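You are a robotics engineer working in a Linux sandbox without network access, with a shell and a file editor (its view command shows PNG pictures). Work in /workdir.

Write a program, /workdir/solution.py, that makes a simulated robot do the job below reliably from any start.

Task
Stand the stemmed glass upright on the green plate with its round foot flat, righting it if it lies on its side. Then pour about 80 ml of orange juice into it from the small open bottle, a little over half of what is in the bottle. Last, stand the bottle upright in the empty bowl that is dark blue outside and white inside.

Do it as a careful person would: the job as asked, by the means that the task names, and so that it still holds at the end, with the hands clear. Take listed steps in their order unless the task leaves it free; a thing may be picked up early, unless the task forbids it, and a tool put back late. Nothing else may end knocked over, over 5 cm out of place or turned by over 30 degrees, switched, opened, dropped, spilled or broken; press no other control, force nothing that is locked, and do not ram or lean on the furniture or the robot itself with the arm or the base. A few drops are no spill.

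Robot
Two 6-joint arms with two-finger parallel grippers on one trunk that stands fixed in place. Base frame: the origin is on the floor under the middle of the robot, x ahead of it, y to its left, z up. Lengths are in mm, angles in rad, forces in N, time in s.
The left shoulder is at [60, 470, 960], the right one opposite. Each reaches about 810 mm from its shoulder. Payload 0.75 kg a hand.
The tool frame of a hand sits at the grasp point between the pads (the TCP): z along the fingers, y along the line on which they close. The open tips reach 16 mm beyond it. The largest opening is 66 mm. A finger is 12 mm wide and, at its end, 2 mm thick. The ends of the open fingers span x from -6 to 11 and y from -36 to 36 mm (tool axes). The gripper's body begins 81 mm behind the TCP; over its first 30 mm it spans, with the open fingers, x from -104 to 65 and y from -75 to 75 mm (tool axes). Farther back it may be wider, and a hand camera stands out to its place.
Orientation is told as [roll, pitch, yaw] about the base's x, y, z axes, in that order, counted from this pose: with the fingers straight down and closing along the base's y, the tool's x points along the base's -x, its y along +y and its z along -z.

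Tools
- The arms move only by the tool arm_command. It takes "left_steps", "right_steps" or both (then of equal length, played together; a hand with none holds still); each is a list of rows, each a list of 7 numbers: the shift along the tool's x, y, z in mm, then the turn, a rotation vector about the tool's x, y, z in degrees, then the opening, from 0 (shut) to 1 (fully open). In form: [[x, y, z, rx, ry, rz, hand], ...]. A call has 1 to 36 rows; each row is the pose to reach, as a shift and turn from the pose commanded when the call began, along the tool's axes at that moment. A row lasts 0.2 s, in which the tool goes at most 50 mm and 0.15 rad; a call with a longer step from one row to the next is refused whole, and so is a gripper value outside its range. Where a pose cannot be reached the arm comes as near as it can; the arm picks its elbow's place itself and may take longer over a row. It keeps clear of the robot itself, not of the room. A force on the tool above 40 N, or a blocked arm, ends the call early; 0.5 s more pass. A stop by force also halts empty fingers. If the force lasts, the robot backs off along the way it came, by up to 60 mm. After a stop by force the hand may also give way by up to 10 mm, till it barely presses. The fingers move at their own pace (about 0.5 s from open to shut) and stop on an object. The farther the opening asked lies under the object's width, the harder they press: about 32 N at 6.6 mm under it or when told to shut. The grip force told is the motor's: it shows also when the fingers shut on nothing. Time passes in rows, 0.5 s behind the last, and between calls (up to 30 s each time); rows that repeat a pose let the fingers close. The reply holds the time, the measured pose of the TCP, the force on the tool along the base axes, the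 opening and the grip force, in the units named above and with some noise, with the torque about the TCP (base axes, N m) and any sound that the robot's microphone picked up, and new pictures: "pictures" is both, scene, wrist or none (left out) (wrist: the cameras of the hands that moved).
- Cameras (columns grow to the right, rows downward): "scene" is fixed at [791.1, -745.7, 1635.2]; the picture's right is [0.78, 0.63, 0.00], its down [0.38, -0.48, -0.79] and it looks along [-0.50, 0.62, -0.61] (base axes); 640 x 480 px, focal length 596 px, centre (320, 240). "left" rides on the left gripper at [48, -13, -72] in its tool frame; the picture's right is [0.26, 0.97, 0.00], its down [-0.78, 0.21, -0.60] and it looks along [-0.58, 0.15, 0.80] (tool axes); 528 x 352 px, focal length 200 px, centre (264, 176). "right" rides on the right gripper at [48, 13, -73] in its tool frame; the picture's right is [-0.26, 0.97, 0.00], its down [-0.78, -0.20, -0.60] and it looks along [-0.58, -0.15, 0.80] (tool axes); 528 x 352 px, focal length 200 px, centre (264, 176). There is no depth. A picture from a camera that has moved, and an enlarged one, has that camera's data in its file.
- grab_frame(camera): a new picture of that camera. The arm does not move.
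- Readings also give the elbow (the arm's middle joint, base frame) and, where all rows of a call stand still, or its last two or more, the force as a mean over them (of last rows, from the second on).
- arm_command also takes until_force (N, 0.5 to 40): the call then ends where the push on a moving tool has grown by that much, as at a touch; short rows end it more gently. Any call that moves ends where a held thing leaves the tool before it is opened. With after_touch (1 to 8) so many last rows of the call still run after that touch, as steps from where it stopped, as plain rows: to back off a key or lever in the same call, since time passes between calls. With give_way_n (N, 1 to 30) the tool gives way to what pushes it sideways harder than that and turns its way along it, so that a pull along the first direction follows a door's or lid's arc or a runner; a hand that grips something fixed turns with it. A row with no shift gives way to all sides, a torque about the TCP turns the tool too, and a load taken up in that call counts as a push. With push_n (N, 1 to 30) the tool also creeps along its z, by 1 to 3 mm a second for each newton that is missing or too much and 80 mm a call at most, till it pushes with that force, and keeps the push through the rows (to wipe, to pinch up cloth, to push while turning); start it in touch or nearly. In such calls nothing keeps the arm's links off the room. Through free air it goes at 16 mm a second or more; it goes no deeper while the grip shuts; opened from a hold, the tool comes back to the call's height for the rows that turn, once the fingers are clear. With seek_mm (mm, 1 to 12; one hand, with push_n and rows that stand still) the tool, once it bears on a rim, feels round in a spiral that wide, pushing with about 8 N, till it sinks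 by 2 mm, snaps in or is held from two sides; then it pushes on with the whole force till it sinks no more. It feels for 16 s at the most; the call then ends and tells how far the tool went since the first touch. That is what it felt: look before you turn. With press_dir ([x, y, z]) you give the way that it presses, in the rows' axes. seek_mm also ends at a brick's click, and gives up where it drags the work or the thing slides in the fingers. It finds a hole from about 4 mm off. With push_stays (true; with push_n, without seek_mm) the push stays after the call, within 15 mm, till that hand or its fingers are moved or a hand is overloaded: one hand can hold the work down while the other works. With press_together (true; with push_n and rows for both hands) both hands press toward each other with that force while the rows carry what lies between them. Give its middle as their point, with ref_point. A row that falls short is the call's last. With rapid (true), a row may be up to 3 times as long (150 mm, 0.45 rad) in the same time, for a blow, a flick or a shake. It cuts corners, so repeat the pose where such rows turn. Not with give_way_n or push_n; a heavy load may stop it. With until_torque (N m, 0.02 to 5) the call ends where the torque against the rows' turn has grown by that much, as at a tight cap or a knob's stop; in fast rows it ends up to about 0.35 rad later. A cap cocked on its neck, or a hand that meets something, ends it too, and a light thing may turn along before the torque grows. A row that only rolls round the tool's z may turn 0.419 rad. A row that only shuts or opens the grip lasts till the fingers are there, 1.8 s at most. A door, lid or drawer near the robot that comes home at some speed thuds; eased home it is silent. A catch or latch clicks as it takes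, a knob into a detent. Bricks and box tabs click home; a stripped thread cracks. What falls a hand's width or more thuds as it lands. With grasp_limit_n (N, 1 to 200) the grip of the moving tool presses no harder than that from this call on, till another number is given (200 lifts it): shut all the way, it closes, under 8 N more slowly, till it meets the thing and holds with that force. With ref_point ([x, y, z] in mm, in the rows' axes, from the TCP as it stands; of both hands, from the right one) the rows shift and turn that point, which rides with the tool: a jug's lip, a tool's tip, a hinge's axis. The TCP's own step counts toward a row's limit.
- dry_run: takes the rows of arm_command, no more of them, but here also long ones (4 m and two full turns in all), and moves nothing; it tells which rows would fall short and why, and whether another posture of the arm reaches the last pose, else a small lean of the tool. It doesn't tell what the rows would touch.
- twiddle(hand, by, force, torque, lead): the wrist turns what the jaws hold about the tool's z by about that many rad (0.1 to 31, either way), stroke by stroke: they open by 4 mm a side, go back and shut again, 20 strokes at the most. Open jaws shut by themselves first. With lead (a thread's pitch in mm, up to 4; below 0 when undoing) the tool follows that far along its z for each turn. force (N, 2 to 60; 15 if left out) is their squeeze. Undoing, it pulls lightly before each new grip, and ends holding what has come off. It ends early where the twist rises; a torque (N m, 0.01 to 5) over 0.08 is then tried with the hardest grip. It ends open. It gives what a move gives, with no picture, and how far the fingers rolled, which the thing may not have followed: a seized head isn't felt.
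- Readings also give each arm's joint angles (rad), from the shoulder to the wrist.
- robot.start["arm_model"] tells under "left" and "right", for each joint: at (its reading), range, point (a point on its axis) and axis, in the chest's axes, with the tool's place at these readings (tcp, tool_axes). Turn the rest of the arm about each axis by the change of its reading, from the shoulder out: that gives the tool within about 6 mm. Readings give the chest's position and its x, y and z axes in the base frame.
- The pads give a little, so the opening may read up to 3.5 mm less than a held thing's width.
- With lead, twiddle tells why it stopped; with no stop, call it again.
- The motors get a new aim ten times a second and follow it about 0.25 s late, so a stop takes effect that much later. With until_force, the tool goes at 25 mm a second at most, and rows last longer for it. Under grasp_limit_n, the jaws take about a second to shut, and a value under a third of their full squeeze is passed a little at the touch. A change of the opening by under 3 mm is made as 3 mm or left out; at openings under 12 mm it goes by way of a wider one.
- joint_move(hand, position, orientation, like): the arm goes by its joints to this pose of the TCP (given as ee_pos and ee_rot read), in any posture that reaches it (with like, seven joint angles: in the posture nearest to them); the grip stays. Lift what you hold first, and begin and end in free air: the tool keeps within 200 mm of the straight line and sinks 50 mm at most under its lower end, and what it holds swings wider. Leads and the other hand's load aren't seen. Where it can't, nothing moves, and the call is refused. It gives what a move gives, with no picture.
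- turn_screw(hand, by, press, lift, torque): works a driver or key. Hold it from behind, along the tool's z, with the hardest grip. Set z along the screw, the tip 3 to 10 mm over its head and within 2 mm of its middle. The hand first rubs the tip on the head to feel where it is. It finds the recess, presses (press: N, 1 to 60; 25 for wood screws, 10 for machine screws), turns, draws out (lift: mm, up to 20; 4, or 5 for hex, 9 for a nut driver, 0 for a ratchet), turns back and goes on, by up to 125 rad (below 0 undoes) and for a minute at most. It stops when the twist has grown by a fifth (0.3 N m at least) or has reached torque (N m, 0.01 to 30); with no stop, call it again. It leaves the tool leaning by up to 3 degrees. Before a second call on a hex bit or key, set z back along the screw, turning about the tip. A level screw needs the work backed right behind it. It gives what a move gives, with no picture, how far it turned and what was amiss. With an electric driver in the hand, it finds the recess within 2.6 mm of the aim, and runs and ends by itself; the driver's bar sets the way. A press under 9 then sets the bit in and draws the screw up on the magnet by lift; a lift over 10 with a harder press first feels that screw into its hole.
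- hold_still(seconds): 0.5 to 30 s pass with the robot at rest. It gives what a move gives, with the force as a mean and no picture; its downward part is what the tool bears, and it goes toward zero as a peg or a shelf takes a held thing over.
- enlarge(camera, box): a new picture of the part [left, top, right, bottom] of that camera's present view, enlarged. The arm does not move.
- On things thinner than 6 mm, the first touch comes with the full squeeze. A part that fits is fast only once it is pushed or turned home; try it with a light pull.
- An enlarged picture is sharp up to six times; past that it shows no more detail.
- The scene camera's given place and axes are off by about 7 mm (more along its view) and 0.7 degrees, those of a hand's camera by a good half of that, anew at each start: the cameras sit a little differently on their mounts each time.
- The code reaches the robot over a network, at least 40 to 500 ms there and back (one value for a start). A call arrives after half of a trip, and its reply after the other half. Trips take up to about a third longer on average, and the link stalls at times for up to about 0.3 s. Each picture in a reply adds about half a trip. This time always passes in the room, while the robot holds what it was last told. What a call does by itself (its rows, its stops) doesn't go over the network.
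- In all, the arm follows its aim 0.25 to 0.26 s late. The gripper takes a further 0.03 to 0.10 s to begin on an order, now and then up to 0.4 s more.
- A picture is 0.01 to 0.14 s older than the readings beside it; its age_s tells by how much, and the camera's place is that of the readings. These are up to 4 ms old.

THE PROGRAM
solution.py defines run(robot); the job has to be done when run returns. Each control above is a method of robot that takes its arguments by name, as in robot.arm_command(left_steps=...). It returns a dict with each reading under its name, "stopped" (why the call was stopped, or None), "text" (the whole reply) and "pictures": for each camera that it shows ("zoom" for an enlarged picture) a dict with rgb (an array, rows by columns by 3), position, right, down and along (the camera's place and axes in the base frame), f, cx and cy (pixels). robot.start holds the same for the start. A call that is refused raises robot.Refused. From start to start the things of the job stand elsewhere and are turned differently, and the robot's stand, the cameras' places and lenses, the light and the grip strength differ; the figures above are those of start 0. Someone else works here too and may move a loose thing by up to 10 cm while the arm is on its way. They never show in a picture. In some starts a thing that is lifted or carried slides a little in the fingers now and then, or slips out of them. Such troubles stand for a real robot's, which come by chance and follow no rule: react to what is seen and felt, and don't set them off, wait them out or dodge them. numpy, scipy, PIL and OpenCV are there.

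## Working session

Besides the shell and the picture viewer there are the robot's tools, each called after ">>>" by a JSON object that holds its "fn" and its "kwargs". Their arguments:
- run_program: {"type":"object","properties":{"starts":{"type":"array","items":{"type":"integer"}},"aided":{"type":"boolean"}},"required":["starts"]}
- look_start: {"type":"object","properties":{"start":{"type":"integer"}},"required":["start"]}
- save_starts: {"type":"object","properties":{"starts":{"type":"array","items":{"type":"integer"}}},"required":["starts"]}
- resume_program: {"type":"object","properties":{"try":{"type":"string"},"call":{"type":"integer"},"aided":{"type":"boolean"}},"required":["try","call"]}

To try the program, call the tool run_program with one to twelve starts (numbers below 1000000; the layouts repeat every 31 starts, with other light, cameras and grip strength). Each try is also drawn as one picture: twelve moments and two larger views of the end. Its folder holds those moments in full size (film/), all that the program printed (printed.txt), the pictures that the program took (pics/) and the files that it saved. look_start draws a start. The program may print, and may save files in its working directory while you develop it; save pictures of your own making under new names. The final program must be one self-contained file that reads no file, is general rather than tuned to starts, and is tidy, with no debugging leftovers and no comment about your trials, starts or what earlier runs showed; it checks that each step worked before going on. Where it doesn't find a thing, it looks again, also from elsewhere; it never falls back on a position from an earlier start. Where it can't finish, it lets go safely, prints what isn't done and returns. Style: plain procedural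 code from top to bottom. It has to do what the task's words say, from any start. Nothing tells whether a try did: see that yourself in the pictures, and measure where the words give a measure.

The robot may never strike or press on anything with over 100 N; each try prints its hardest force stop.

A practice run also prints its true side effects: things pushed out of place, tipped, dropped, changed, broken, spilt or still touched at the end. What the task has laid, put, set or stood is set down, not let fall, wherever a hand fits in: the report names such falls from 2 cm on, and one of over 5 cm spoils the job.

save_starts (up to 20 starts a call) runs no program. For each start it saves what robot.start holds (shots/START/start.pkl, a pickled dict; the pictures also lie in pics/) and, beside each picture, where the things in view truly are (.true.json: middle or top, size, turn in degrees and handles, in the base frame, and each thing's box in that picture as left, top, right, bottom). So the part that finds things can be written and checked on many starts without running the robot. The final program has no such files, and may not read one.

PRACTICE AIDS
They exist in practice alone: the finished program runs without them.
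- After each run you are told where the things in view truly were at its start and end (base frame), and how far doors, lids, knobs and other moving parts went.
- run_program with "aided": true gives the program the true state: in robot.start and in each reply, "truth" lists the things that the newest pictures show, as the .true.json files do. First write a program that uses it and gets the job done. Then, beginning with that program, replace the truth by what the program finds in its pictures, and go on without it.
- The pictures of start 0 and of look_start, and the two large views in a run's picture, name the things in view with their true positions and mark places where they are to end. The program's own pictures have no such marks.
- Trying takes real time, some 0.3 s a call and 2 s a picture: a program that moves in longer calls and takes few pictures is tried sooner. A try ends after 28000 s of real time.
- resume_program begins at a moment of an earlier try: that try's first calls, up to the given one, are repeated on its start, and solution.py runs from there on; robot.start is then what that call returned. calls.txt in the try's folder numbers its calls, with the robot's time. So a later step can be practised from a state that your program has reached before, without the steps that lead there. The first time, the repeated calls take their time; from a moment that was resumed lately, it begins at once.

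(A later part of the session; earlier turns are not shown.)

View /workdir/dev/v.png

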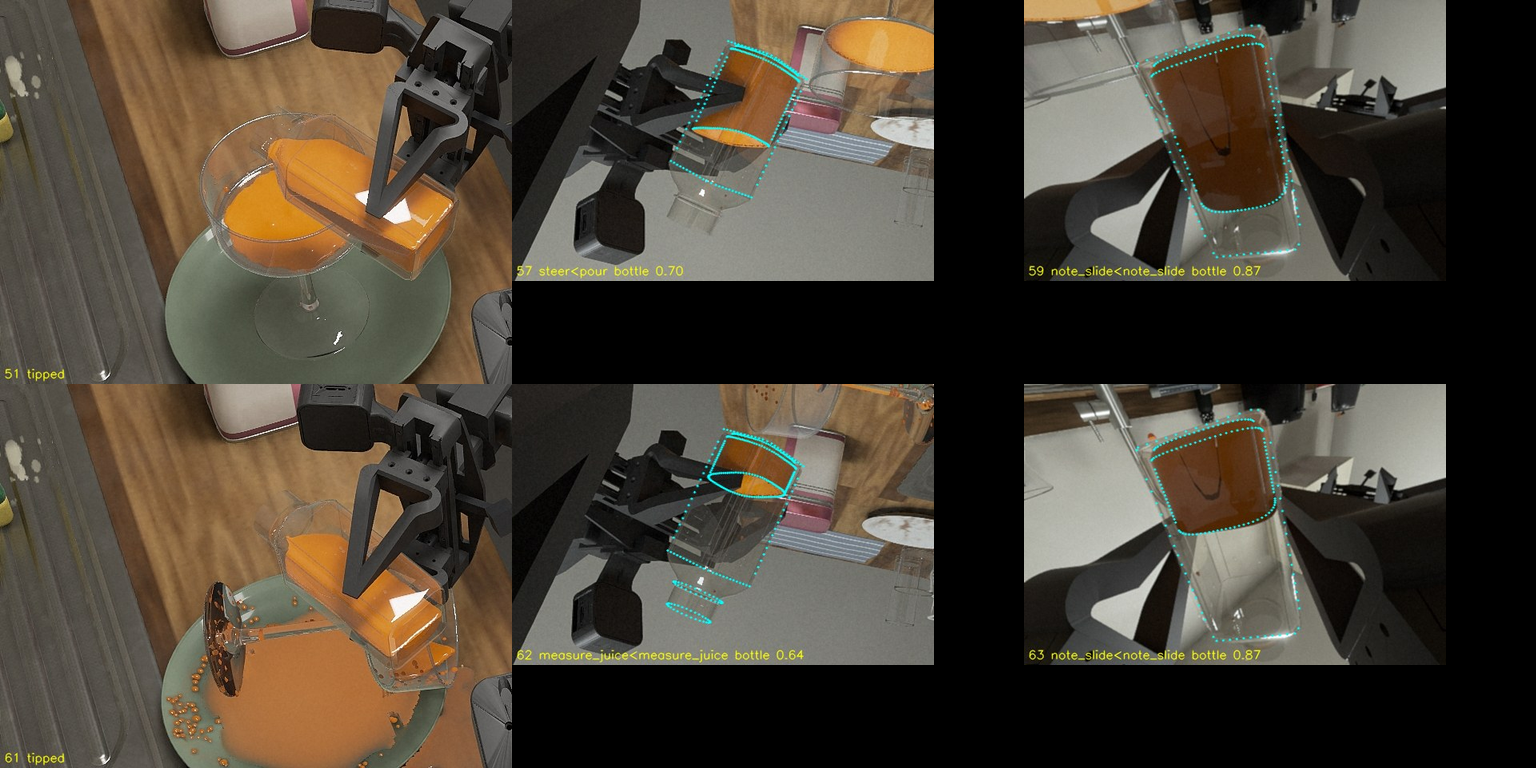

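```bash
cd /workdir && wc -l src/*.py && cat src/a_base.py src/c_motion.py
```

```text
  123 src/a_base.py
  374 src/b_vision.py
  198 src/c_motion.py
  566 src/d_task.py
 1261 total
"""Stand a stemmed glass on a plate, pour 80 ml of juice into it, and stand the bottle in a bowl.

Lengths are in mm. A pose is a pair (position, 3 x 3 matrix of axes) in the base frame. The arms'
readings are some degrees off, so every fine move goes by what a camera sees relative to a hand,
or by what it sees of two things at once.
"""
from types import SimpleNamespace

import cv2
import numpy as np
from scipy.linalg import block_diag
from scipy.spatial.transform import Rotation

COUNTER = 900.0
WANTED_ML = 80.0
UP = np.array([0.0, 0.0, 1.0])
UNMOVED = (np.zeros(3), np.eye(3))
WORKSPACE = (np.array([450.0, 0.0, COUNTER]), 520.0)       # middle and radius of what the hands reach of the counter
TRIES = 10                                                 # how many troubles are worked round before giving up

# The robot.
HANDS = ("left", "right")
OTHER = {"left": "right", "right": "left"}
SHOULDERS = {"left": np.array([60.0, 470.0, 960.0]), "right": np.array([60.0, -470.0, 960.0])}
UPPER_ARM = (59.55, 300.0)                                 # the elbow's place: ahead of and above the shoulder
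FOREARM = 300.0
HAND_LENGTH = 199.7
LONGEST_SPAN = 582.0                                       # shoulder to wrist; a straighter arm feels forces that aren't there
RESTING = {"left": ((230, 300, 1170), 60), "right": ((230, -260, 1170), -8)}  # place and dip, clear of the counter
FINGERS_DOWN = np.diag([-1.0, 1.0, -1.0])
FINGER_END = np.array([(-12.0, 35.9, -20), (-0.9, 33.3, 16), (9.0, 33.6, 16), (18.1, 39.4, -15)])  # its corners, tool frame

# The things, each in its own frame: origin in the middle of its base, z along its axis.
GLASS_HEIGHT = 154.0
GLASS_RINGS = ((39.7, 0.8), (49.5, 110.0), (52.5, 153.3))  # radius and height of foot, bowl's base, rim
STEM = ((3.8, 22.0), (3.8, 92.0))                          # radius and height at both ends
GLASS_WALL = ((50.7, 116.0), (52.7, 149.0))
BOTTLE_HEIGHT = 127.5
BOTTLE_HALF_WIDTH = 23.8
BOTTLE_CHAMFER = 4.5
BOTTLE_SHOULDER = 94.0
BOTTLE_NECK = (18.2, 112.0)
BOTTLE_MOUTH = (16.0, 127.5)
JUICE_HALF_WIDTH = 23.4
JUICE_POWER = 3.2                                          # the cavity's section is a superellipse
JUICE_BEVEL = (2.2, 2.3, 5.7)                              # inset and height of its floor, height of its wall's foot
ML_PER_MM = 1.92
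USUAL_LEVEL = 72.0                                         # of a bottle that holds somewhat under twice the wanted amount
SPILLING = ((10, 20, 34, 50.5, 67.5, 81, 92), (95, 90, 85, 80, 75, 70, 64))  # juice levels, and the tilts at which they run over

# How far a fit may stray from its guess: mm along, across and above the line of sight, degrees
# about these three ways, mm of juice level. What a view can't tell is fixed.
FIXED = 1e-3
ANY_POSE = (20, 20, 20, 4, 4, 4, FIXED)
SIDE_ON = (20, 20, 20, 4, FIXED, 4, FIXED)
SIDE_ON_AND_LEVEL = (20, 20, 20, 4, FIXED, 4, 12)
LEVEL_AT_REST = (8, 8, 5, 3, FIXED, 3, 24)
BETWEEN_PADS = (8, 1, 8, 1, 6, 1, 2)

# The grasps: height on the thing, and how far the fingers dip while it is upright.
GLASS_GRIP, GLASS_DIP = 65.0, 15.0
LEAST_DIP = 11.0                                           # with less, the hand would meet the plate's rim
MOST_LEAN = 15.0                                           # from which the glass is still rocked onto its foot
CARRY_GRIP, CARRY_DIP = 80.0, 52.0                         # the left hand on the bottle
POUR_GRIP, POUR_DIP = 34.0, 2.0                            # the right hand on the bottle
POUR_SHORT, POUR_ABOVE = 2.0, 40.0                         # the tipped bottle's mouth, from the middle of the glass's rim
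POUR_BACK = 80.0                                           # how far the bottle is drawn back between helpings
HANDOVER = np.array([200.0, 60.0, 1050.0])                 # the bottle's base when it changes hands
HANDOVER_AZIMUTHS = {"left": -95.0, "right": 85.0}


# ---------------------------------------------------------------- geometry

def unit(v):
    return np.asarray(v, float) / np.linalg.norm(v, axis=-1, keepdims=True)


def turn(vector):
    return Rotation.from_rotvec(vector).as_matrix()


def turn_of(matrix):
    return Rotation.from_matrix(matrix).as_rotvec()


def angle(a, b):
    """Angle between two directions, in degrees."""
    return np.degrees(np.arccos(np.clip(unit(a) @ unit(b), -1, 1)))


def swing(a, b):
    """The smallest turn that takes direction a to direction b."""
    axis = np.cross(unit(a), unit(b))
    return turn(axis / max(np.linalg.norm(axis), 1e-9) * np.radians(angle(a, b)))


def heading(azimuth):
    return np.array([np.cos(np.radians(azimuth)), np.sin(np.radians(azimuth)), 0.0])


def azimuth_of(v):
    return np.degrees(np.arctan2(v[1], v[0]))


def dip_of(v):
    return angle(v, UP) - 90


def level_distance(a, b):
    return np.hypot(a[0] - b[0], a[1] - b[1])


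def yawed(azimuth):
    return turn(UP * np.radians(azimuth))


def compose(a, b):
    return a[0] + a[1] @ b[0], a[1] @ b[1]


def inverse(a):
    return -a[1].T @ a[0], a[1].T


# ---------------------------------------------------------------- the arms

class Trouble(Exception):
    """A step did not work."""


def hand_axes(azimuth, dip):
    """Axes of a hand whose fingers point to an azimuth and dip below the level."""
    return Rotation.from_euler("ZY", [azimuth, dip - 90], degrees=True).as_matrix() @ FINGERS_DOWN


def bearing(hand, position):
    return azimuth_of(position - SHOULDERS[hand])


def facing(hand, position, dip):
    """The pose at a position in which the fingers point away from the shoulder."""
    return np.array(position, float), hand_axes(bearing(hand, position), dip)


def in_arm_plane(hand, pose):
    """The pose turned so that the fingers point away from the shoulder; the wrist can't lock there."""
    return pose[0], yawed(bearing(hand, pose[0]) - azimuth_of(pose[1][:, 2])) @ pose[1]


def drawn_back(pose, distance):
    return pose[0] - pose[1][:, 2] * distance, pose[1]


def raised(pose, height):
    return pose[0] + UP * height, pose[1]


def posture(hand, pose):
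    """The seven joint angles for a pose, with the forearm rolled least, or None if out of reach."""
    wrist = drawn_back(pose, HAND_LENGTH)[0] - SHOULDERS[hand]
    span, upper, crook = np.linalg.norm(wrist), np.hypot(*UPPER_ARM), np.arctan2(*UPPER_ARM)
    if not 110 < span < LONGEST_SPAN:
        return None
    waist = np.arctan2(wrist[1], wrist[0])
    shoulder = np.arccos(wrist[2] / span) - np.arccos((upper ** 2 + span ** 2 - FOREARM ** 2) / (2 * upper * span)) - crook
    elbow = np.pi - np.arccos((upper ** 2 + FOREARM ** 2 - span ** 2) / (2 * upper * FOREARM)) + crook
    forearm = turn(UP * waist) @ turn([0, shoulder + elbow - np.pi / 2, 0])
    rest = forearm.T @ pose[1] @ FINGERS_DOWN @ turn([0, np.pi / 2, 0])
    side = -1.0 if rest[2, 0] > 0 else 1.0
    roll, bend = np.arctan2(side * rest[1, 0], -side * rest[2, 0]), side * np.arccos(np.clip(rest[0, 0], -1, 1))
    rest = (turn([roll, 0, 0]) @ turn([0, bend, 0])).T @ rest
    if not (-1.75 < shoulder < 1.17 and elbow < 3.0 and -1.75 < bend < 2.12):
        return None
    mirror = -1.0 if hand == "left" else 1.0
    return np.array([mirror * waist, shoulder, 0, elbow, mirror * roll, bend, mirror * np.arctan2(rest[2, 1], rest[1, 1])])


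def first_in_reach(hand, ways):
    """The first of several ways, each a list of poses, that the arm can take whole."""
    for way in ways:
        if all(posture(hand, pose) is not None for pose in way):
            return way
    raise Trouble(f"a place lies beyond the {hand} arm's reach")


def hand_pose(reading, hand):
    axes = Rotation.from_euler("xyz", reading[hand + "_ee_rot"]).as_matrix() @ FINGERS_DOWN
    return np.array(reading[hand + "_ee_pos"], float), axes


def grip_width(rig, hand):
    return rig.reading[hand + "_grip_width"]


def take_reply(rig, hand, reply, aim):
    """Notes a move's readings and the pose that the arm now aims at."""
    rig.reading, rig.trim[hand], rig.unrest = reply, UNMOVED, max(rig.unrest, 0.7)
    failure = reply["stopped"] or ("out of reach" in reply["text"] and "out of reach")
    rig.aim[hand] = hand_pose(reply, hand) if failure else aim
    if failure:
        raise Trouble(f"the {hand} arm did not get through: {failure}")
    if hand == rig.holder and grip_width(rig, hand) < 2.5:
        raise Trouble(f"the {rig.thing.name} has slipped out")


def follow(rig, hand, poses):
    """Moves a hand through poses, one every 0.2 s."""
    for first in range(0, len(poses), 36):
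        part = poses[first:first + 36]
        steps = [compose(inverse(rig.aim[hand]), pose) for pose in part]
        rows = [[*map(float, shift), *map(float, np.degrees(turn_of(axes))), rig.opening[hand]] for shift, axes in steps]
        take_reply(rig, hand, rig.robot.arm_command(**{hand + "_steps": rows}), part[-1])


def eased(rows):
    """Shares of a way that starts and ends gently and is nowhere faster than that many even rows."""
    count = max(int(np.ceil(rows * np.pi / 2)), 1)
    return [*(0.5 - 0.5 * np.cos(np.pi * np.arange(1, count + 1) / count)), 1.0]


def glide(rig, hand, pose, speed=160.0):
    """Moves the hand's aim along a straight line to a pose."""
    position, axes = rig.aim[hand]
    shift, twist = pose[0] - position, turn_of(pose[1] @ axes.T)
    shares = eased(5 * max(np.linalg.norm(shift), 300 * np.linalg.norm(twist)) / speed)
    follow(rig, hand, [(position + shift * share, turn(twist * share) @ axes) for share in shares])


def glide_in_reach(rig, hand, poses, speed):
    """Glides to the first of some poses that is in reach, if there is one."""
    for pose in poses:
        if posture(hand, pose) is not None:
            return glide(rig, hand, pose, speed)


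def aim_for(rig, hand, pose):
    """The aim that brings the hand's reading to a pose, if it goes on trailing its aim as now.

    It leads by no more than sag and friction explain, so that the hand can't press hard on what it meets.
    """
    position, axes = hand_pose(rig.reading, hand)
    lead = np.clip(rig.aim[hand][0] - position, [-8, -8, 0], [8, 8, 36])
    twist = turn_of(axes.T @ rig.aim[hand][1])
    return pose[0] + lead, pose[1] @ turn(twist * min(1, 0.07 / (np.linalg.norm(twist) + 1e-9)))


def settle(rig, hand, pose, speed=80.0, plane=False, rounds=5):
    """Brings the hand's reading to a pose against the joints' friction, most exactly sideways."""
    for _ in range(rounds):
        shift, axes = compose(inverse(hand_pose(rig.reading, hand)), pose)
        if abs(shift[1]) < 1.5 and np.linalg.norm(shift) < 3.5 and np.linalg.norm(turn_of(axes)) < 0.025:
            return
        aim = aim_for(rig, hand, pose)
        glide(rig, hand, in_arm_plane(hand, aim) if plane else aim, speed)


def move_joints(rig, hand, pose):
    """Takes a hand to a pose by its joints. Gives whether the robot found a way."""
    joints = posture(hand, first_in_reach(hand, [[pose]])[0])
    angles = Rotation.from_matrix(pose[1] @ FINGERS_DOWN).as_euler("xyz")
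    try:
        reply = rig.robot.joint_move(hand=hand, position=pose[0].tolist(), orientation=angles.tolist(), like=joints.tolist())
    except rig.robot.Refused:
        return False
    rig.unrest = 2.5
    take_reply(rig, hand, reply, pose)
    return True


def travel(rig, hand, pose):
    """Takes a hand through free air to a pose: at once or else by way of poses in the arm's plane."""
    if not move_joints(rig, hand, pose):
        for stop in [facing(hand, position, min(dip_of(axes[:, 2]), 75)) for position, axes in (rig.aim[hand], pose)] + [pose]:
            if not move_joints(rig, hand, stop):
                glide(rig, hand, stop)


def touch_down(rig, hand, height):
    """Lowers a hand in small steps till what it holds bears on something, at about a height of the hand.

    The touch shows in that the hand stays behind its aim. Friction does the same until it has begun to sink.
    """
    stalled, sinking = 0.0, False
    for _ in range(24):
        before = hand_pose(rig.reading, hand)[0][2]
        glide(rig, hand, raised(rig.aim[hand], -3))
        after = hand_pose(rig.reading, hand)[0][2]
        stalled, sinking = (0.0, True) if before - after > 2 else (stalled + 3 - (before - after), sinking)
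        if after - rig.aim[hand][0][2] > 9 or sinking and stalled >= (4.5 if before < height + 6 else 11):
            return
    raise Trouble("nothing was felt under the thing in the hand")


def rest(rig, hand):
    travel(rig, hand, facing(hand, *RESTING[hand]))


def set_grip(rig, hand, opening):
    rig.opening[hand] = opening
    follow(rig, hand, [rig.aim[hand]] * 4)


def come_to_rest(rig):
    """Waits while the soft arms creep after a move, which their readings don't show."""
    if rig.unrest:
        rig.reading, rig.unrest = rig.robot.hold_still(seconds=rig.unrest), 0.0


def look(rig, camera, middle, radius):
    """A new picture, enlarged to what lies within a radius of a point. The arms first come to rest."""
    view = rig.robot.start["pictures"][camera]
    if camera != "scene":
        come_to_rest(rig)
        view = seen_from(view, compose(rig.trim[camera], compose(hand_pose(rig.reading, camera), rig.mount[camera])))
    circle = ring(radius, 0, 16)[0]
    corners = project(view, middle + np.vstack([np.roll(circle, k, axis=1) for k in range(3)]))
    size = np.array(view["rgb"].shape[1::-1])
    low = np.clip(corners.min(0), 0, size - 60)
    high = np.clip(corners.max(0), low + 60, size)
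    picture = rig.robot.enlarge(camera=camera, box=[*map(int, low), *map(int, high)])["pictures"]["zoom"]
    return seen_from(picture, camera_of(view))
```

```bash
cd /workdir && cat src/d_task.py
```

```text
# ---------------------------------------------------------------- looking

def look_at(rig, camera, thing, pose, margin):
    return look(rig, camera, pose[0] + pose[1][:, 2] * thing.height / 2, 0.58 * thing.height + margin)


def likely_levels(rig, spread):
    """The juice levels that a search begins with."""
    if spread[6] < 6:
        return [rig.level]
    levels = (rig.level if rig.full else USUAL_LEVEL) + np.arange(-spread[6], spread[6] + 1, 6)
    return levels[(levels > 10) & (levels < BOTTLE_SHOULDER)]


def note_level(rig, level):
    """Notes the juice level that a view has shown. Till the pouring begins, all views have a vote."""
    rig.levels_seen.append(level)
    rig.level = level if rig.full else np.median(rig.levels_seen)


def see_thing(rig, camera, thing, poses, within, slack=0, spread=None):
    """The pose of the glass or the bottle, which is within some mm of one of some poses and some degrees of its lean.

    Where the spread leaves the juice's level free, that is noted too.
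    """
    picture, spread = look_at(rig, camera, thing, poses[0], within), spread or thing.spread
    grain = max(within / 12, 2.0)
    offsets = offsets_within(within, grain, np.arange(-within, within + 1, grain))
    middle, sight = UP * thing.height / 2, sight_axes(picture, poses[0][0])
    leans = np.radians(np.unique(offsets_within(slack, 6) * (np.array(spread[3:6]) > FIXED), axis=0)) @ sight.T
    guesses = [(compose(pose, (middle - axes @ middle, axes)), level) for pose in poses
               for axes in turn(leans @ pose[1]) for level in likely_levels(rig, spread)]
    pose, level, match = thing.search(picture, guesses, offsets, grain, spread)
    if match < thing.match:
        raise Trouble(f"the {thing.name} is not where it was")
    if spread[6] > FIXED:
        note_level(rig, level)
    return pose


def on_counter(position):
    return np.array([position[0], position[1], COUNTER])


def see_dish(rig, hand, dish):
    """Notes and gives the place of the plate or the bowl. As it stands level, it puts the hand's camera right."""
    place = rig.place[dish.name]
    for within in (50, 170):
        pose = find_dish(look(rig, hand, place + UP * dish.rim[1], dish.rim[0] + within), dish, place, within, 5)
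        if pose is not None:
            level = (on_counter(pose[0]), swing(pose[1][:, 2], UP) @ pose[1])
            rig.trim[hand] = compose(compose(level, inverse(pose)), rig.trim[hand])
            rig.place[dish.name] = level[0]
            return level[0]
    raise Trouble(f"the {dish.name} is not where it was")


def watch(rig, hand, place, height=245, azimuth=None):
    """Puts a hand where its camera has a clear view of a place on the counter and of what is over it.

    It looks the way that the arm points or, as nearly as it reaches, toward a given azimuth.
    After a trouble it looks from elsewhere: from higher up, or from farther round to its own side.
    """
    higher, farther_round = ((0, 0), (45, 0), (0, 20), (70, 12))[rig.troubles % 4]
    own = bearing(hand, place)
    wanted = own - farther_round * np.sign(SHOULDERS[hand][1]) if azimuth is None else azimuth
    views = [(a, distance) for a in np.linspace(wanted, own, 10) for distance in range(220, 560, 20)]
    views.sort(key=lambda view: abs(view[0] - wanted) + view[1] / 10)
    ways = ([(place - heading(a) * distance + UP * (height + higher), hand_axes(a, 30 + (5500 + 45 * higher) / distance))]
            for a, distance in views)
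    travel(rig, hand, first_in_reach(hand, ways)[0])


def survey(rig, find, name):
    """Seeks a thing all over the counter: by the scene camera, then by the hands' cameras."""
    found = find("scene", look(rig, "scene", *WORKSPACE))
    for hand, y in (("left", 100), ("right", -200), ("left", 350), ("right", -450)):
        if found is None and hand != rig.holder:
            watch(rig, hand, np.array([500, y, COUNTER]))
            found = find(hand, look(rig, hand, *WORKSPACE))
            rest(rig, hand)
    if found is None:
        raise Trouble(f"the {name} was not found")
    return found


def seek_dish(rig, dish):
    """Notes and gives the place of the plate or the bowl, roughly."""
    def find(camera, picture):
        return find_dish(picture, dish, *WORKSPACE, 2 if camera == "scene" else 5)
    rig.place[dish.name] = on_counter(survey(rig, find, dish.name)[0])
    return rig.place[dish.name]


def bottle_standing(rig, camera, place, within):
    """The pose of the bottle if it stands on the counter or in a dish within some mm of a place, else None."""
    spread = (20, 20, 15, 3, FIXED if camera == "scene" else 3, 8, FIXED if rig.full else 12)
    guesses = [((on_counter(place), yawed(a)), level) for a in range(0, 90, 15) for level in likely_levels(rig, spread)]
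    picture = look_at(rig, camera, BOTTLE, guesses[0][0], within)
    bottle, level, match = search_bottle(picture, guesses, offsets_within(within, 4, range(-24, 25, 8)), 4, spread)
    if match < BOTTLE.match + 0.1:
        return None
    note_level(rig, level)
    return bottle


def seek_bottle(rig):
    """The pose of the standing bottle, roughly."""
    def find(camera, picture):
        colour, offsets = orangeness(picture), offsets_within(WORKSPACE[1], 6)
        guess = ((WORKSPACE[0], np.eye(3)), rig.level)
        for (place, _), _ in likeliest([guess], offsets, 15, lambda p, l: juice_contrast(picture, colour, p, l, offsets, 6), 4):
            bottle = bottle_standing(rig, camera, place, 30)
            if bottle is not None:
                return bottle
    return survey(rig, find, "bottle")


def seek_glass(rig):
    """The pose of the glass, roughly. It is faint, so it is sought patch by patch, beginning beside the plate."""
    turns = [np.eye(3)] + [yawed(a) @ turn([0, np.radians(81), 0]) for a in range(0, 360, 10)]
    offsets = offsets_within(130, 4, (-14, 0, 14))
    for camera in ("scene", "right"):
        for patch in sorted(offsets_within(350, 170), key=np.linalg.norm):
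            middle = rig.place["plate"] + patch + [0, -150, 52]
            if camera == "right":
                view = drawn_back((middle - [0, 60, 0], hand_axes(90, 92)), 190)
                if posture("right", view) is None:
                    continue
                travel(rig, "right", view)
            guesses = [((middle - axes[:, 2] * GLASS_HEIGHT / 2 + UP * 28 * axes[2, 2] ** 2, axes), 0) for axes in turns]
            glass, _, match = search_glass(look(rig, camera, middle, 190), guesses, offsets, 4, (20, 20, 20, 5, 5, 5, 1))
            if match > GLASS.match + 0.04:
                return glass
    raise Trouble("the glass was not found")


# ---------------------------------------------------------------- holding

def gripping(pose, height, dip):
    """The pose of a hand that grips a thing on its axis, with the fingers toward the thing's x axis."""
    return compose(pose, (UP * height, hand_axes(0, dip)))


def take(rig, hand, thing, pose, grasp_on, stops):
    """Leads the open fingers round a thing by sight, shuts them, and gives its pose in the hand.

    grasp_on gives the grasp for a pose of the thing. The hand looks from two distances before the
    grasp, and goes on from the second only when it stands truly in line. Because of the joints' play
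    it comes to each look from behind, as it does to the grasp.
    """
    grasp = grasp_on(pose)
    for looks, (distance, within) in enumerate([(stops[0], 36), (stops[1], 20)] + [(stops[1], 14)] * 3):
        stop = drawn_back(grasp, distance)
        if looks < 2:
            glide(rig, hand, stop, 130)
        else:
            aim = aim_for(rig, hand, stop)
            glide(rig, hand, drawn_back(aim, 25), 130)
            glide(rig, hand, aim, 130)
        settle(rig, hand, stop, rounds=3 if looks else 1)
        pose = see_thing(rig, hand, thing, [pose], within)
        position, axes = grasp_on(pose)
        grasp = position, (axes if looks == 0 or np.linalg.norm(turn_of(axes.T @ grasp[1])) > 0.1 else grasp[1])
        miss = compose(inverse(hand_pose(rig.reading, hand)), drawn_back(grasp, stops[1]))[0]
        if abs(miss[1]) < 4 and np.linalg.norm(miss) < 9:
            break
    else:
        raise Trouble(f"the fingers did not get in line with the {thing.name}")
    settle(rig, hand, grasp, 60)
    held = compose(inverse(hand_pose(rig.reading, hand)), pose)
    set_grip(rig, hand, 0.0)
    if abs(grip_width(rig, hand) - thing.width) > 4.5:
        raise Trouble(f"the fingers did not close on the {thing.name} as they should")
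    return between_pads(held)


def between_pads(held):
    """A thing's pose in the hand as the shut fingers leave it: in their middle and square to their pads."""
    dip, grip = dip_of(held[1][:, 2]), grip_height(held)
    axes = hand_axes(0, dip).T
    return (held[0] + held[1][:, 2] * grip) * [1, 0, 1] - axes[:, 2] * grip, axes


def held_pose(rig):
    return compose(hand_pose(rig.reading, rig.holder), rig.held)


def pivoted(rig, angles):
    """The poses that the held thing would have if it had pivoted between the pads by some degrees."""
    position, axes = hand_pose(rig.reading, rig.holder)
    return [compose((position, axes @ turn([0, np.radians(a), 0])), rig.held) for a in angles]


def grip_height(held):
    """How far up a thing the fingers hold it."""
    return -held[0] @ held[1][:, 2]


def lift(rig, hand, thing, held, height):
    """Lifts what has just been grasped, and notes where it was taken from."""
    rig.holder, rig.thing, rig.held = hand, thing, held
    rig.taken_from = held_pose(rig)
    glide(rig, hand, raised(rig.aim[hand], height), 110)


def withdraw(rig, hand):
    """Opens a hand without letting it sink, draws it back along its fingers and takes it clear of the counter."""
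    if hand == rig.holder:
        rig.holder = None
    rig.opening[hand] = 1.0
    pressing = hand_pose(rig.reading, hand)[0][2] - rig.aim[hand][0][2]
    follow(rig, hand, [raised(rig.aim[hand], max(pressing + 16, 8))] * 5)
    glide_in_reach(rig, hand, [raised(drawn_back(rig.aim[hand], distance), 0.15 * distance) for distance in (120, 90, 60)], 90)
    rest(rig, hand)


def steer(rig, dish, offset, axis, stages, spread=None):
    """Steers the held thing by the other hand's camera, which watches it and a dish.

    The thing's base is to come to an offset from the dish's middle and its axis along the given
    one. The stages are heights over that goal, each with the error that may be left there. Gives
    the hand's pose at the goal, and the thing's pose from the hand as that camera tells it.
    """
    hand, watcher = rig.holder, OTHER[rig.holder]
    held, stage = rig.held, 0
    for attempt in range(10):
        expected = rig.place[dish.name]
        place = see_dish(rig, watcher, dish)
        if level_distance(place, expected) > (60 if attempt == 0 else 12):
            raise Trouble(f"the {dish.name} has been moved")
        now = hand_pose(rig.reading, hand)
        thing = see_thing(rig, watcher, rig.thing, [compose(now, (held[0], rig.held[1]))], 24 if attempt else 60, 9, spread)
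        held = compose(inverse(now), thing)
        righting = swing(thing[1][:, 2], axis)
        goal = in_arm_plane(hand, (place + offset + righting @ (now[0] - thing[0]), righting @ now[1]))
        height, error = stages[stage]
        miss = thing[0] - place - offset - UP * height
        if np.hypot(*miss[:2]) < error and abs(miss[2]) < error + 3 and angle(thing[1][:, 2], axis) < 4.5:
            stage += 1
        if stage == len(stages):
            return goal, held
        settle(rig, hand, raised(goal, stages[stage][0]), plane=True, rounds=4)
    raise Trouble(f"the {rig.thing.name} did not come to its place by the {dish.name}")


def stand_in(rig, dish, lean=0.0):
    """Stands the held thing in the middle of a dish.

    If it has to come down leaning away from the hand, by lean rad, it is then rocked back onto its foot.
    """
    hand, ahead = rig.holder, heading(bearing(rig.holder, rig.place[dish.name]))
    edge = GLASS_RINGS[0][0] * np.sin(lean)
    stages = ((dish.rim[1] + 10, 9), (0.47 * dish.rim[1], 5))
    axis = UP * np.cos(lean) + ahead * np.sin(lean)
    goal, _ = steer(rig, dish, UP * (dish.floor + edge), axis, stages)
    settle(rig, hand, raised(goal, 9), 50, plane=True, rounds=2)
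    touch_down(rig, hand, goal[0][2])
    if edge > 2:
        glide(rig, hand, (rig.aim[hand][0] - ahead * grip_height(rig.held) * np.sin(lean) - UP * edge, rig.aim[hand][1]), 20)
    withdraw(rig, hand)


# ---------------------------------------------------------------- the glass

def glass_approach(glass):
    """The grasp on the stem, and the pose from which the hand looks at it first."""
    axis = glass[1][:, 2]
    stem = glass[0] + axis * GLASS_GRIP
    if angle(axis, UP) < 30:
        grasps = [facing("right", stem, GLASS_DIP)]
    else:
        axes = hand_axes(azimuth_of(axis), angle(axis, UP) + GLASS_DIP)
        grasps = [(stem, turn(axis * np.radians(lean)) @ axes) for lean in (0, 12, -12, 24, -24, 36, -36)]
    ways = ([pose, drawn_back(pose, back), raised(pose, 150)] for back in (140, 100) for pose in grasps)
    return first_in_reach("right", ways)[:2]


def pick_glass(rig):
    """Takes the glass by its stem with the right hand and lifts it."""
    glass = seek_glass(rig)
    travel(rig, "right", glass_approach(glass)[1])
    glass = see_thing(rig, "right", GLASS, [glass], 60, 9)
    lift(rig, "right", GLASS, take(rig, "right", GLASS, glass, lambda g: glass_approach(g)[0], (70, 25)), 140)


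def glass_on_plate(rig):
    """Whether the left camera sees the glass standing flat on the plate's floor."""
    plate = see_dish(rig, "left", PLATE)
    try:
        glass = see_thing(rig, "left", GLASS, [(plate + UP * PLATE.floor, np.eye(3))], 16)
    except Trouble:
        return False
    return level_distance(glass[0], plate) < 14 and angle(glass[1][:, 2], UP) < 4


def stand_glass(rig):
    """Takes the glass by its stem, rights it and stands it in the middle of the plate.

    A glass that has pivoted far in the fingers is laid down again: the hand makes up for half of that, the counter for the rest.
    """
    seek_dish(rig, PLATE)
    if rig.holder is None or rig.thing is BOTTLE:
        if rig.thing is not None:
            watch(rig, "left", rig.place["plate"])
            stands = glass_on_plate(rig)
            rest(rig, "left")
            if stands:
                return
        if rig.holder is not None:
            put_back(rig)
        pick_glass(rig)
    watch(rig, "left", rig.place["plate"])
    over = see_dish(rig, "left", PLATE) + UP * (PLATE.floor + GLASS_GRIP + 85)
    if dip_of(rig.aim["right"][1][:, 2]) > 60:
        glide(rig, "right", facing("right", over + UP * 30, 70))
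    travel(rig, "right", facing("right", over, GLASS_DIP))
    glass = see_thing(rig, "left", GLASS, pivoted(rig, range(-24, 85, 12)), 60, 6)
    dip = dip_of(glass[1][:, 2] @ hand_pose(rig.reading, "right")[1])
    if LEAST_DIP - dip > MOST_LEAN:
        rig.held = inverse(gripping(UNMOVED, grip_height(rig.held), (dip + GLASS_DIP) / 2))
        put_back(rig)
        raise Trouble("the glass has pivoted too far in the fingers")
    rig.held = inverse(gripping(UNMOVED, grip_height(rig.held), dip))
    settle(rig, "right", facing("right", over - UP * 25, max(dip, LEAST_DIP)), plane=True, rounds=1)
    stand_in(rig, PLATE, np.radians(max(LEAST_DIP - dip, 0)))
    if not glass_on_plate(rig):
        raise Trouble("the glass does not stand flat on the plate")
    rest(rig, "left")


# ---------------------------------------------------------------- the bottle

def squared(bottle, azimuth):
    """The same pose of the square bottle, with its x axis as near to an azimuth as can be."""
    return bottle[0], bottle[1] @ yawed(90 * round((azimuth - azimuth_of(bottle[1][:, 0])) / 90))


def carrying_dip(place):
    """The steepest dip with which the left hand can lift the bottle out of the bowl at a place."""
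    over = on_counter(place) + UP * (BOWL.rim[1] + CARRY_GRIP + 60)
    dips = [dip for dip in np.arange(CARRY_DIP, 30, -3) if posture("left", facing("left", over, dip)) is not None]
    if not dips:
        raise Trouble("a place lies beyond the left arm's reach")
    return dips[0]


def take_bottle(rig, hand, bottle, height, dip):
    return take(rig, hand, BOTTLE, bottle, lambda pose: gripping(pose, height, dip), (85, 46))


def pick_bottle(rig):
    """Takes the standing bottle with the left hand, high up by two faces, and lifts it."""
    bottle = seek_bottle(rig)
    bottle, dip = squared(bottle, bearing("left", bottle[0])), carrying_dip(bottle[0])
    travel(rig, "left", drawn_back(gripping((on_counter(bottle[0]), bottle[1]), CARRY_GRIP - 25, dip), 160))
    found = bottle_standing(rig, "left", bottle[0], 70)
    if found is None:
        raise Trouble("the bottle is not where it was")
    lift(rig, "left", BOTTLE, take_bottle(rig, "left", squared(found, azimuth_of(bottle[1][:, 0])), CARRY_GRIP, dip), 160)


def mouth_of(bottle):
    return bottle[0] + bottle[1][:, 2] * BOTTLE_HEIGHT


def note_slide(rig):
    """Notes, by the right hand's camera, how the bottle has slid or pivoted between its pads. Gives whether it has."""
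    picture = look_at(rig, "right", BOTTLE, held_pose(rig), 20)
    hand = hand_pose(rig.reading, "right")
    guesses = [(pose, rig.level) for pose in pivoted(rig, range(-24, 25, 6))]
    bottle, _, match = search_bottle(picture, guesses, offsets_within(18, 2)[:, [0, 2, 1]] @ hand[1].T, 2, BETWEEN_PADS)
    held = between_pads(compose(inverse(hand), bottle))
    if match < 0.7 or np.linalg.norm(mouth_of(held) - mouth_of(rig.held)) < 8:
        return False
    rig.held = held
    return True


def pass_bottle(rig, dip):
    """Passes the bottle to the other hand. The hands face each other; the left takes it high and the right low."""
    giver, taker = rig.holder, OTHER[rig.holder]
    bottle = HANDOVER, yawed(HANDOVER_AZIMUTHS[giver])
    travel(rig, giver, compose(bottle, inverse(rig.held)))
    if giver == "right" and note_slide(rig):
        glide(rig, giver, compose(bottle, inverse(rig.held)), 80)
    height = POUR_GRIP if taker == "right" else np.clip(grip_height(rig.held) + 42, CARRY_GRIP, BOTTLE_SHOULDER - 6)
    bottle = squared(held_pose(rig), HANDOVER_AZIMUTHS[taker])
    travel(rig, taker, drawn_back(gripping(bottle, height, dip), 130))
    bottle = see_thing(rig, taker, BOTTLE, [bottle], 72, 6, SIDE_ON if rig.full else SIDE_ON_AND_LEVEL)
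    rig.holder, rig.held = taker, take_bottle(rig, taker, bottle, height, dip)
    withdraw(rig, giver)


def put_back(rig):
    """Sets down what a hand holds where it was taken from."""
    rest(rig, OTHER[rig.holder])
    if rig.holder == "right" and rig.thing is BOTTLE:
        pass_bottle(rig, carrying_dip(rig.taken_from[0]))
    down = compose(rig.taken_from, inverse(rig.held))
    travel(rig, rig.holder, raised(down, 150))
    settle(rig, rig.holder, raised(down, 36), rounds=1)
    touch_down(rig, rig.holder, down[0][2])
    withdraw(rig, rig.holder)


# ---------------------------------------------------------------- pouring

def measure_juice(rig, held):
    """Notes the level in the bottle in the right hand, by the left camera. Takes and gives its pose from the hand."""
    now = hand_pose(rig.reading, "right")
    return compose(inverse(now), see_thing(rig, "left", BOTTLE, [compose(now, held)], 24, 0, LEVEL_AT_REST))


def poured(rig):
    return max(rig.full - rig.level, 0) * ML_PER_MM


def pouring_pose(rig):
    """The bottle's pose, from the plate's middle, from which a roll of the level hand tips it over the glass."""
    plate, mouth = rig.place["plate"], mouth_of(rig.held)
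    aside = POUR_SHORT - mouth[0]
    azimuth = bearing("right", plate) + np.degrees(np.arcsin(aside / level_distance(plate, SHOULDERS["right"])))
    position = yawed(azimuth) @ [min(-mouth[2], 24), aside, PLATE.floor + GLASS_HEIGHT + POUR_ABOVE]
    return compose((position, hand_axes(azimuth, POUR_DIP)), rig.held)


def tilt_for(rig, millilitres):
    """The bottle's tilt at which some more of its juice runs out."""
    return np.interp(rig.level - millilitres / ML_PER_MM, *SPILLING)


def roll(rig):
    """How far the right hand is read to be rolled over, in degrees."""
    axes = hand_pose(rig.reading, "right")[1]
    return np.degrees(np.arctan2(axes[2, 1], -axes[2, 0]))


def tip(rig, tilt):
    """Rolls the bottle over to a tilt, slowly at the last, lets it run out, and rights it again."""
    upright = rig.aim["right"]
    for goal, speed in ((min(tilt - 5, tilt_for(rig, 0) - 12), 160), (tilt, 18)):
        glide(rig, "right", (upright[0], rig.aim["right"][1] @ yawed(goal - roll(rig))), speed)
    rig.robot.hold_still(seconds=3)
    glide(rig, "right", upright)


def pour(rig):
    """Pours in small helpings. After each, the level tells how far the bottle truly leant.

    The left camera looks at it a little way back from the glass and from the front, where no finger hides the juice.
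    """
    note_slide(rig)
    offset, axes = pouring_pose(rig)
    azimuth = azimuth_of(axes[:, 0])
    back = -POUR_BACK * heading(azimuth)
    base = rig.place["plate"] + offset
    travel(rig, "right", compose((base + back + UP * 60, axes), inverse(rig.held)))
    watch(rig, "left", on_counter(base + back / 2), 285, azimuth - 140)
    if not glass_on_plate(rig):
        rig.step = 0
        raise Trouble("the glass no longer stands on the plate")
    goal, tilt = None, None
    for _ in range(18):
        if goal is None:
            offset, axes = pouring_pose(rig)
            goal, held = steer(rig, PLATE, offset + back, axes[:, 2], [(0, 7)], SIDE_ON_AND_LEVEL)
            waiting, plate = rig.aim["right"], rig.place["plate"]
        held = measure_juice(rig, held)
        if note_slide(rig):
            goal = None
            continue
        rig.full = rig.full or rig.level
        missing = WANTED_ML - poured(rig)
        if missing < 3:
            rest(rig, "left")
            return glide(rig, "right", raised(rig.aim["right"], 60), 80)
        if level_distance(see_dish(rig, "left", PLATE), plate) > 12:
            raise Trouble("the plate has been moved")
        helping = 0.0 if tilt is None else min(missing, 0.65 * missing + 5)
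        tilt = tilt_for(rig, 0) if tilt is None else tilt + tilt_for(rig, helping) - tilt_for(rig, 0)
        settle(rig, "right", (goal[0] - back, goal[1]), plane=True, rounds=2)
        tip(rig, tilt)
        rig.level -= helping / ML_PER_MM
        glide(rig, "right", waiting, 80)
    raise Trouble("the juice does not run as it should")


def serve_juice(rig):
    if rig.holder is None:
        pick_bottle(rig)
    if rig.holder == "left":
        pass_bottle(rig, POUR_DIP)
    pour(rig)


def stand_bottle(rig):
    """Stands the bottle in the middle of the bowl with the left hand."""
    if rig.holder is None:
        pick_bottle(rig)
    bowl = seek_dish(rig, BOWL)
    dip = carrying_dip(bowl)
    if rig.holder == "right":
        pass_bottle(rig, dip)
    travel(rig, "left", facing("left", bowl + UP * (BOWL.rim[1] + 50 + CARRY_GRIP), dip))
    watch(rig, "right", bowl)
    stand_in(rig, BOWL)
    bowl = see_dish(rig, "right", BOWL)
    guesses = [((bowl + UP * BOWL.floor, yawed(a)), rig.level) for a in range(0, 90, 15)]
    picture = look_at(rig, "right", BOTTLE, guesses[0][0], 30)
    bottle, _, match = search_bottle(picture, guesses, offsets_within(30, 3), 3, (20, 20, FIXED, 4, FIXED, 8, 3))
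    if match < 0.7 * BOTTLE.match or level_distance(bottle[0], bowl) > 20 or angle(bottle[1][:, 2], UP) > 8:
        raise Trouble("the bottle does not stand upright in the bowl")
    rest(rig, "right")


# ---------------------------------------------------------------- the job

def recover(rig):
    """After a trouble: notes a lost thing and takes the hands away, a held thing raised and the bottle upright."""
    rig.reading = rig.robot.hold_still(seconds=1)
    if rig.holder is not None and grip_width(rig, rig.holder) < 2.5:
        rig.holder = None
    for hand in sorted(HANDS, key=lambda hand: hand == rig.holder):
        if np.allclose(rig.aim[hand][0], RESTING[hand][0]):
            continue
        try:
            if hand != rig.holder:
                withdraw(rig, hand)
            else:
                position, axes = rig.aim[hand]
                righting = swing(held_pose(rig)[1][:, 2], UP) if rig.thing is BOTTLE else np.eye(3)
                heights = np.linspace(np.clip(COUNTER + 250 - position[2], 0, 150), 0, 8)
                glide_in_reach(rig, hand, [raised((position, righting @ axes), height) for height in heights], 120)
                rest(rig, hand)
        except Trouble as trouble:
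            print(f"While drawing back, {trouble}.")


def run(robot):
    rig = SimpleNamespace(robot=robot, reading=robot.start, aim={}, opening={}, mount={}, trim={},
                          unrest=0.0, holder=None, thing=None, held=None, taken_from=None,
                          step=0, troubles=0, place={}, level=USUAL_LEVEL, levels_seen=[], full=0.0)
    for hand in HANDS:
        rig.aim[hand], rig.opening[hand], rig.trim[hand] = hand_pose(robot.start, hand), 1.0, UNMOVED
        rig.mount[hand] = true_mount(robot.start["pictures"][hand], rig.aim[hand])
    steps = ((stand_glass, "standing the glass on the plate"), (serve_juice, "pouring the juice"),
             (stand_bottle, "standing the bottle in the bowl"))
    for _ in range(TRIES):
        try:
            while rig.step < len(steps):
                steps[rig.step][0](rig)
                rig.step, rig.troubles = rig.step + 1, 0
            print(f"Done: the glass stands on the plate with about {poured(rig):.0f} ml in it, the bottle in the bowl.")
            return
        except Trouble as trouble:
            print(f"While {steps[rig.step][1]}: {trouble}.")
            rig.troubles += 1
            recover(rig)
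    try:
        if rig.holder is not None:
            put_back(rig)
    except Trouble as trouble:
        print(f"The {rig.thing.name} could not be put back: {trouble}.")
    print(f"Not done: {', '.join(name for _, name in steps[rig.step:])}. About {poured(rig):.0f} ml are poured.")
```

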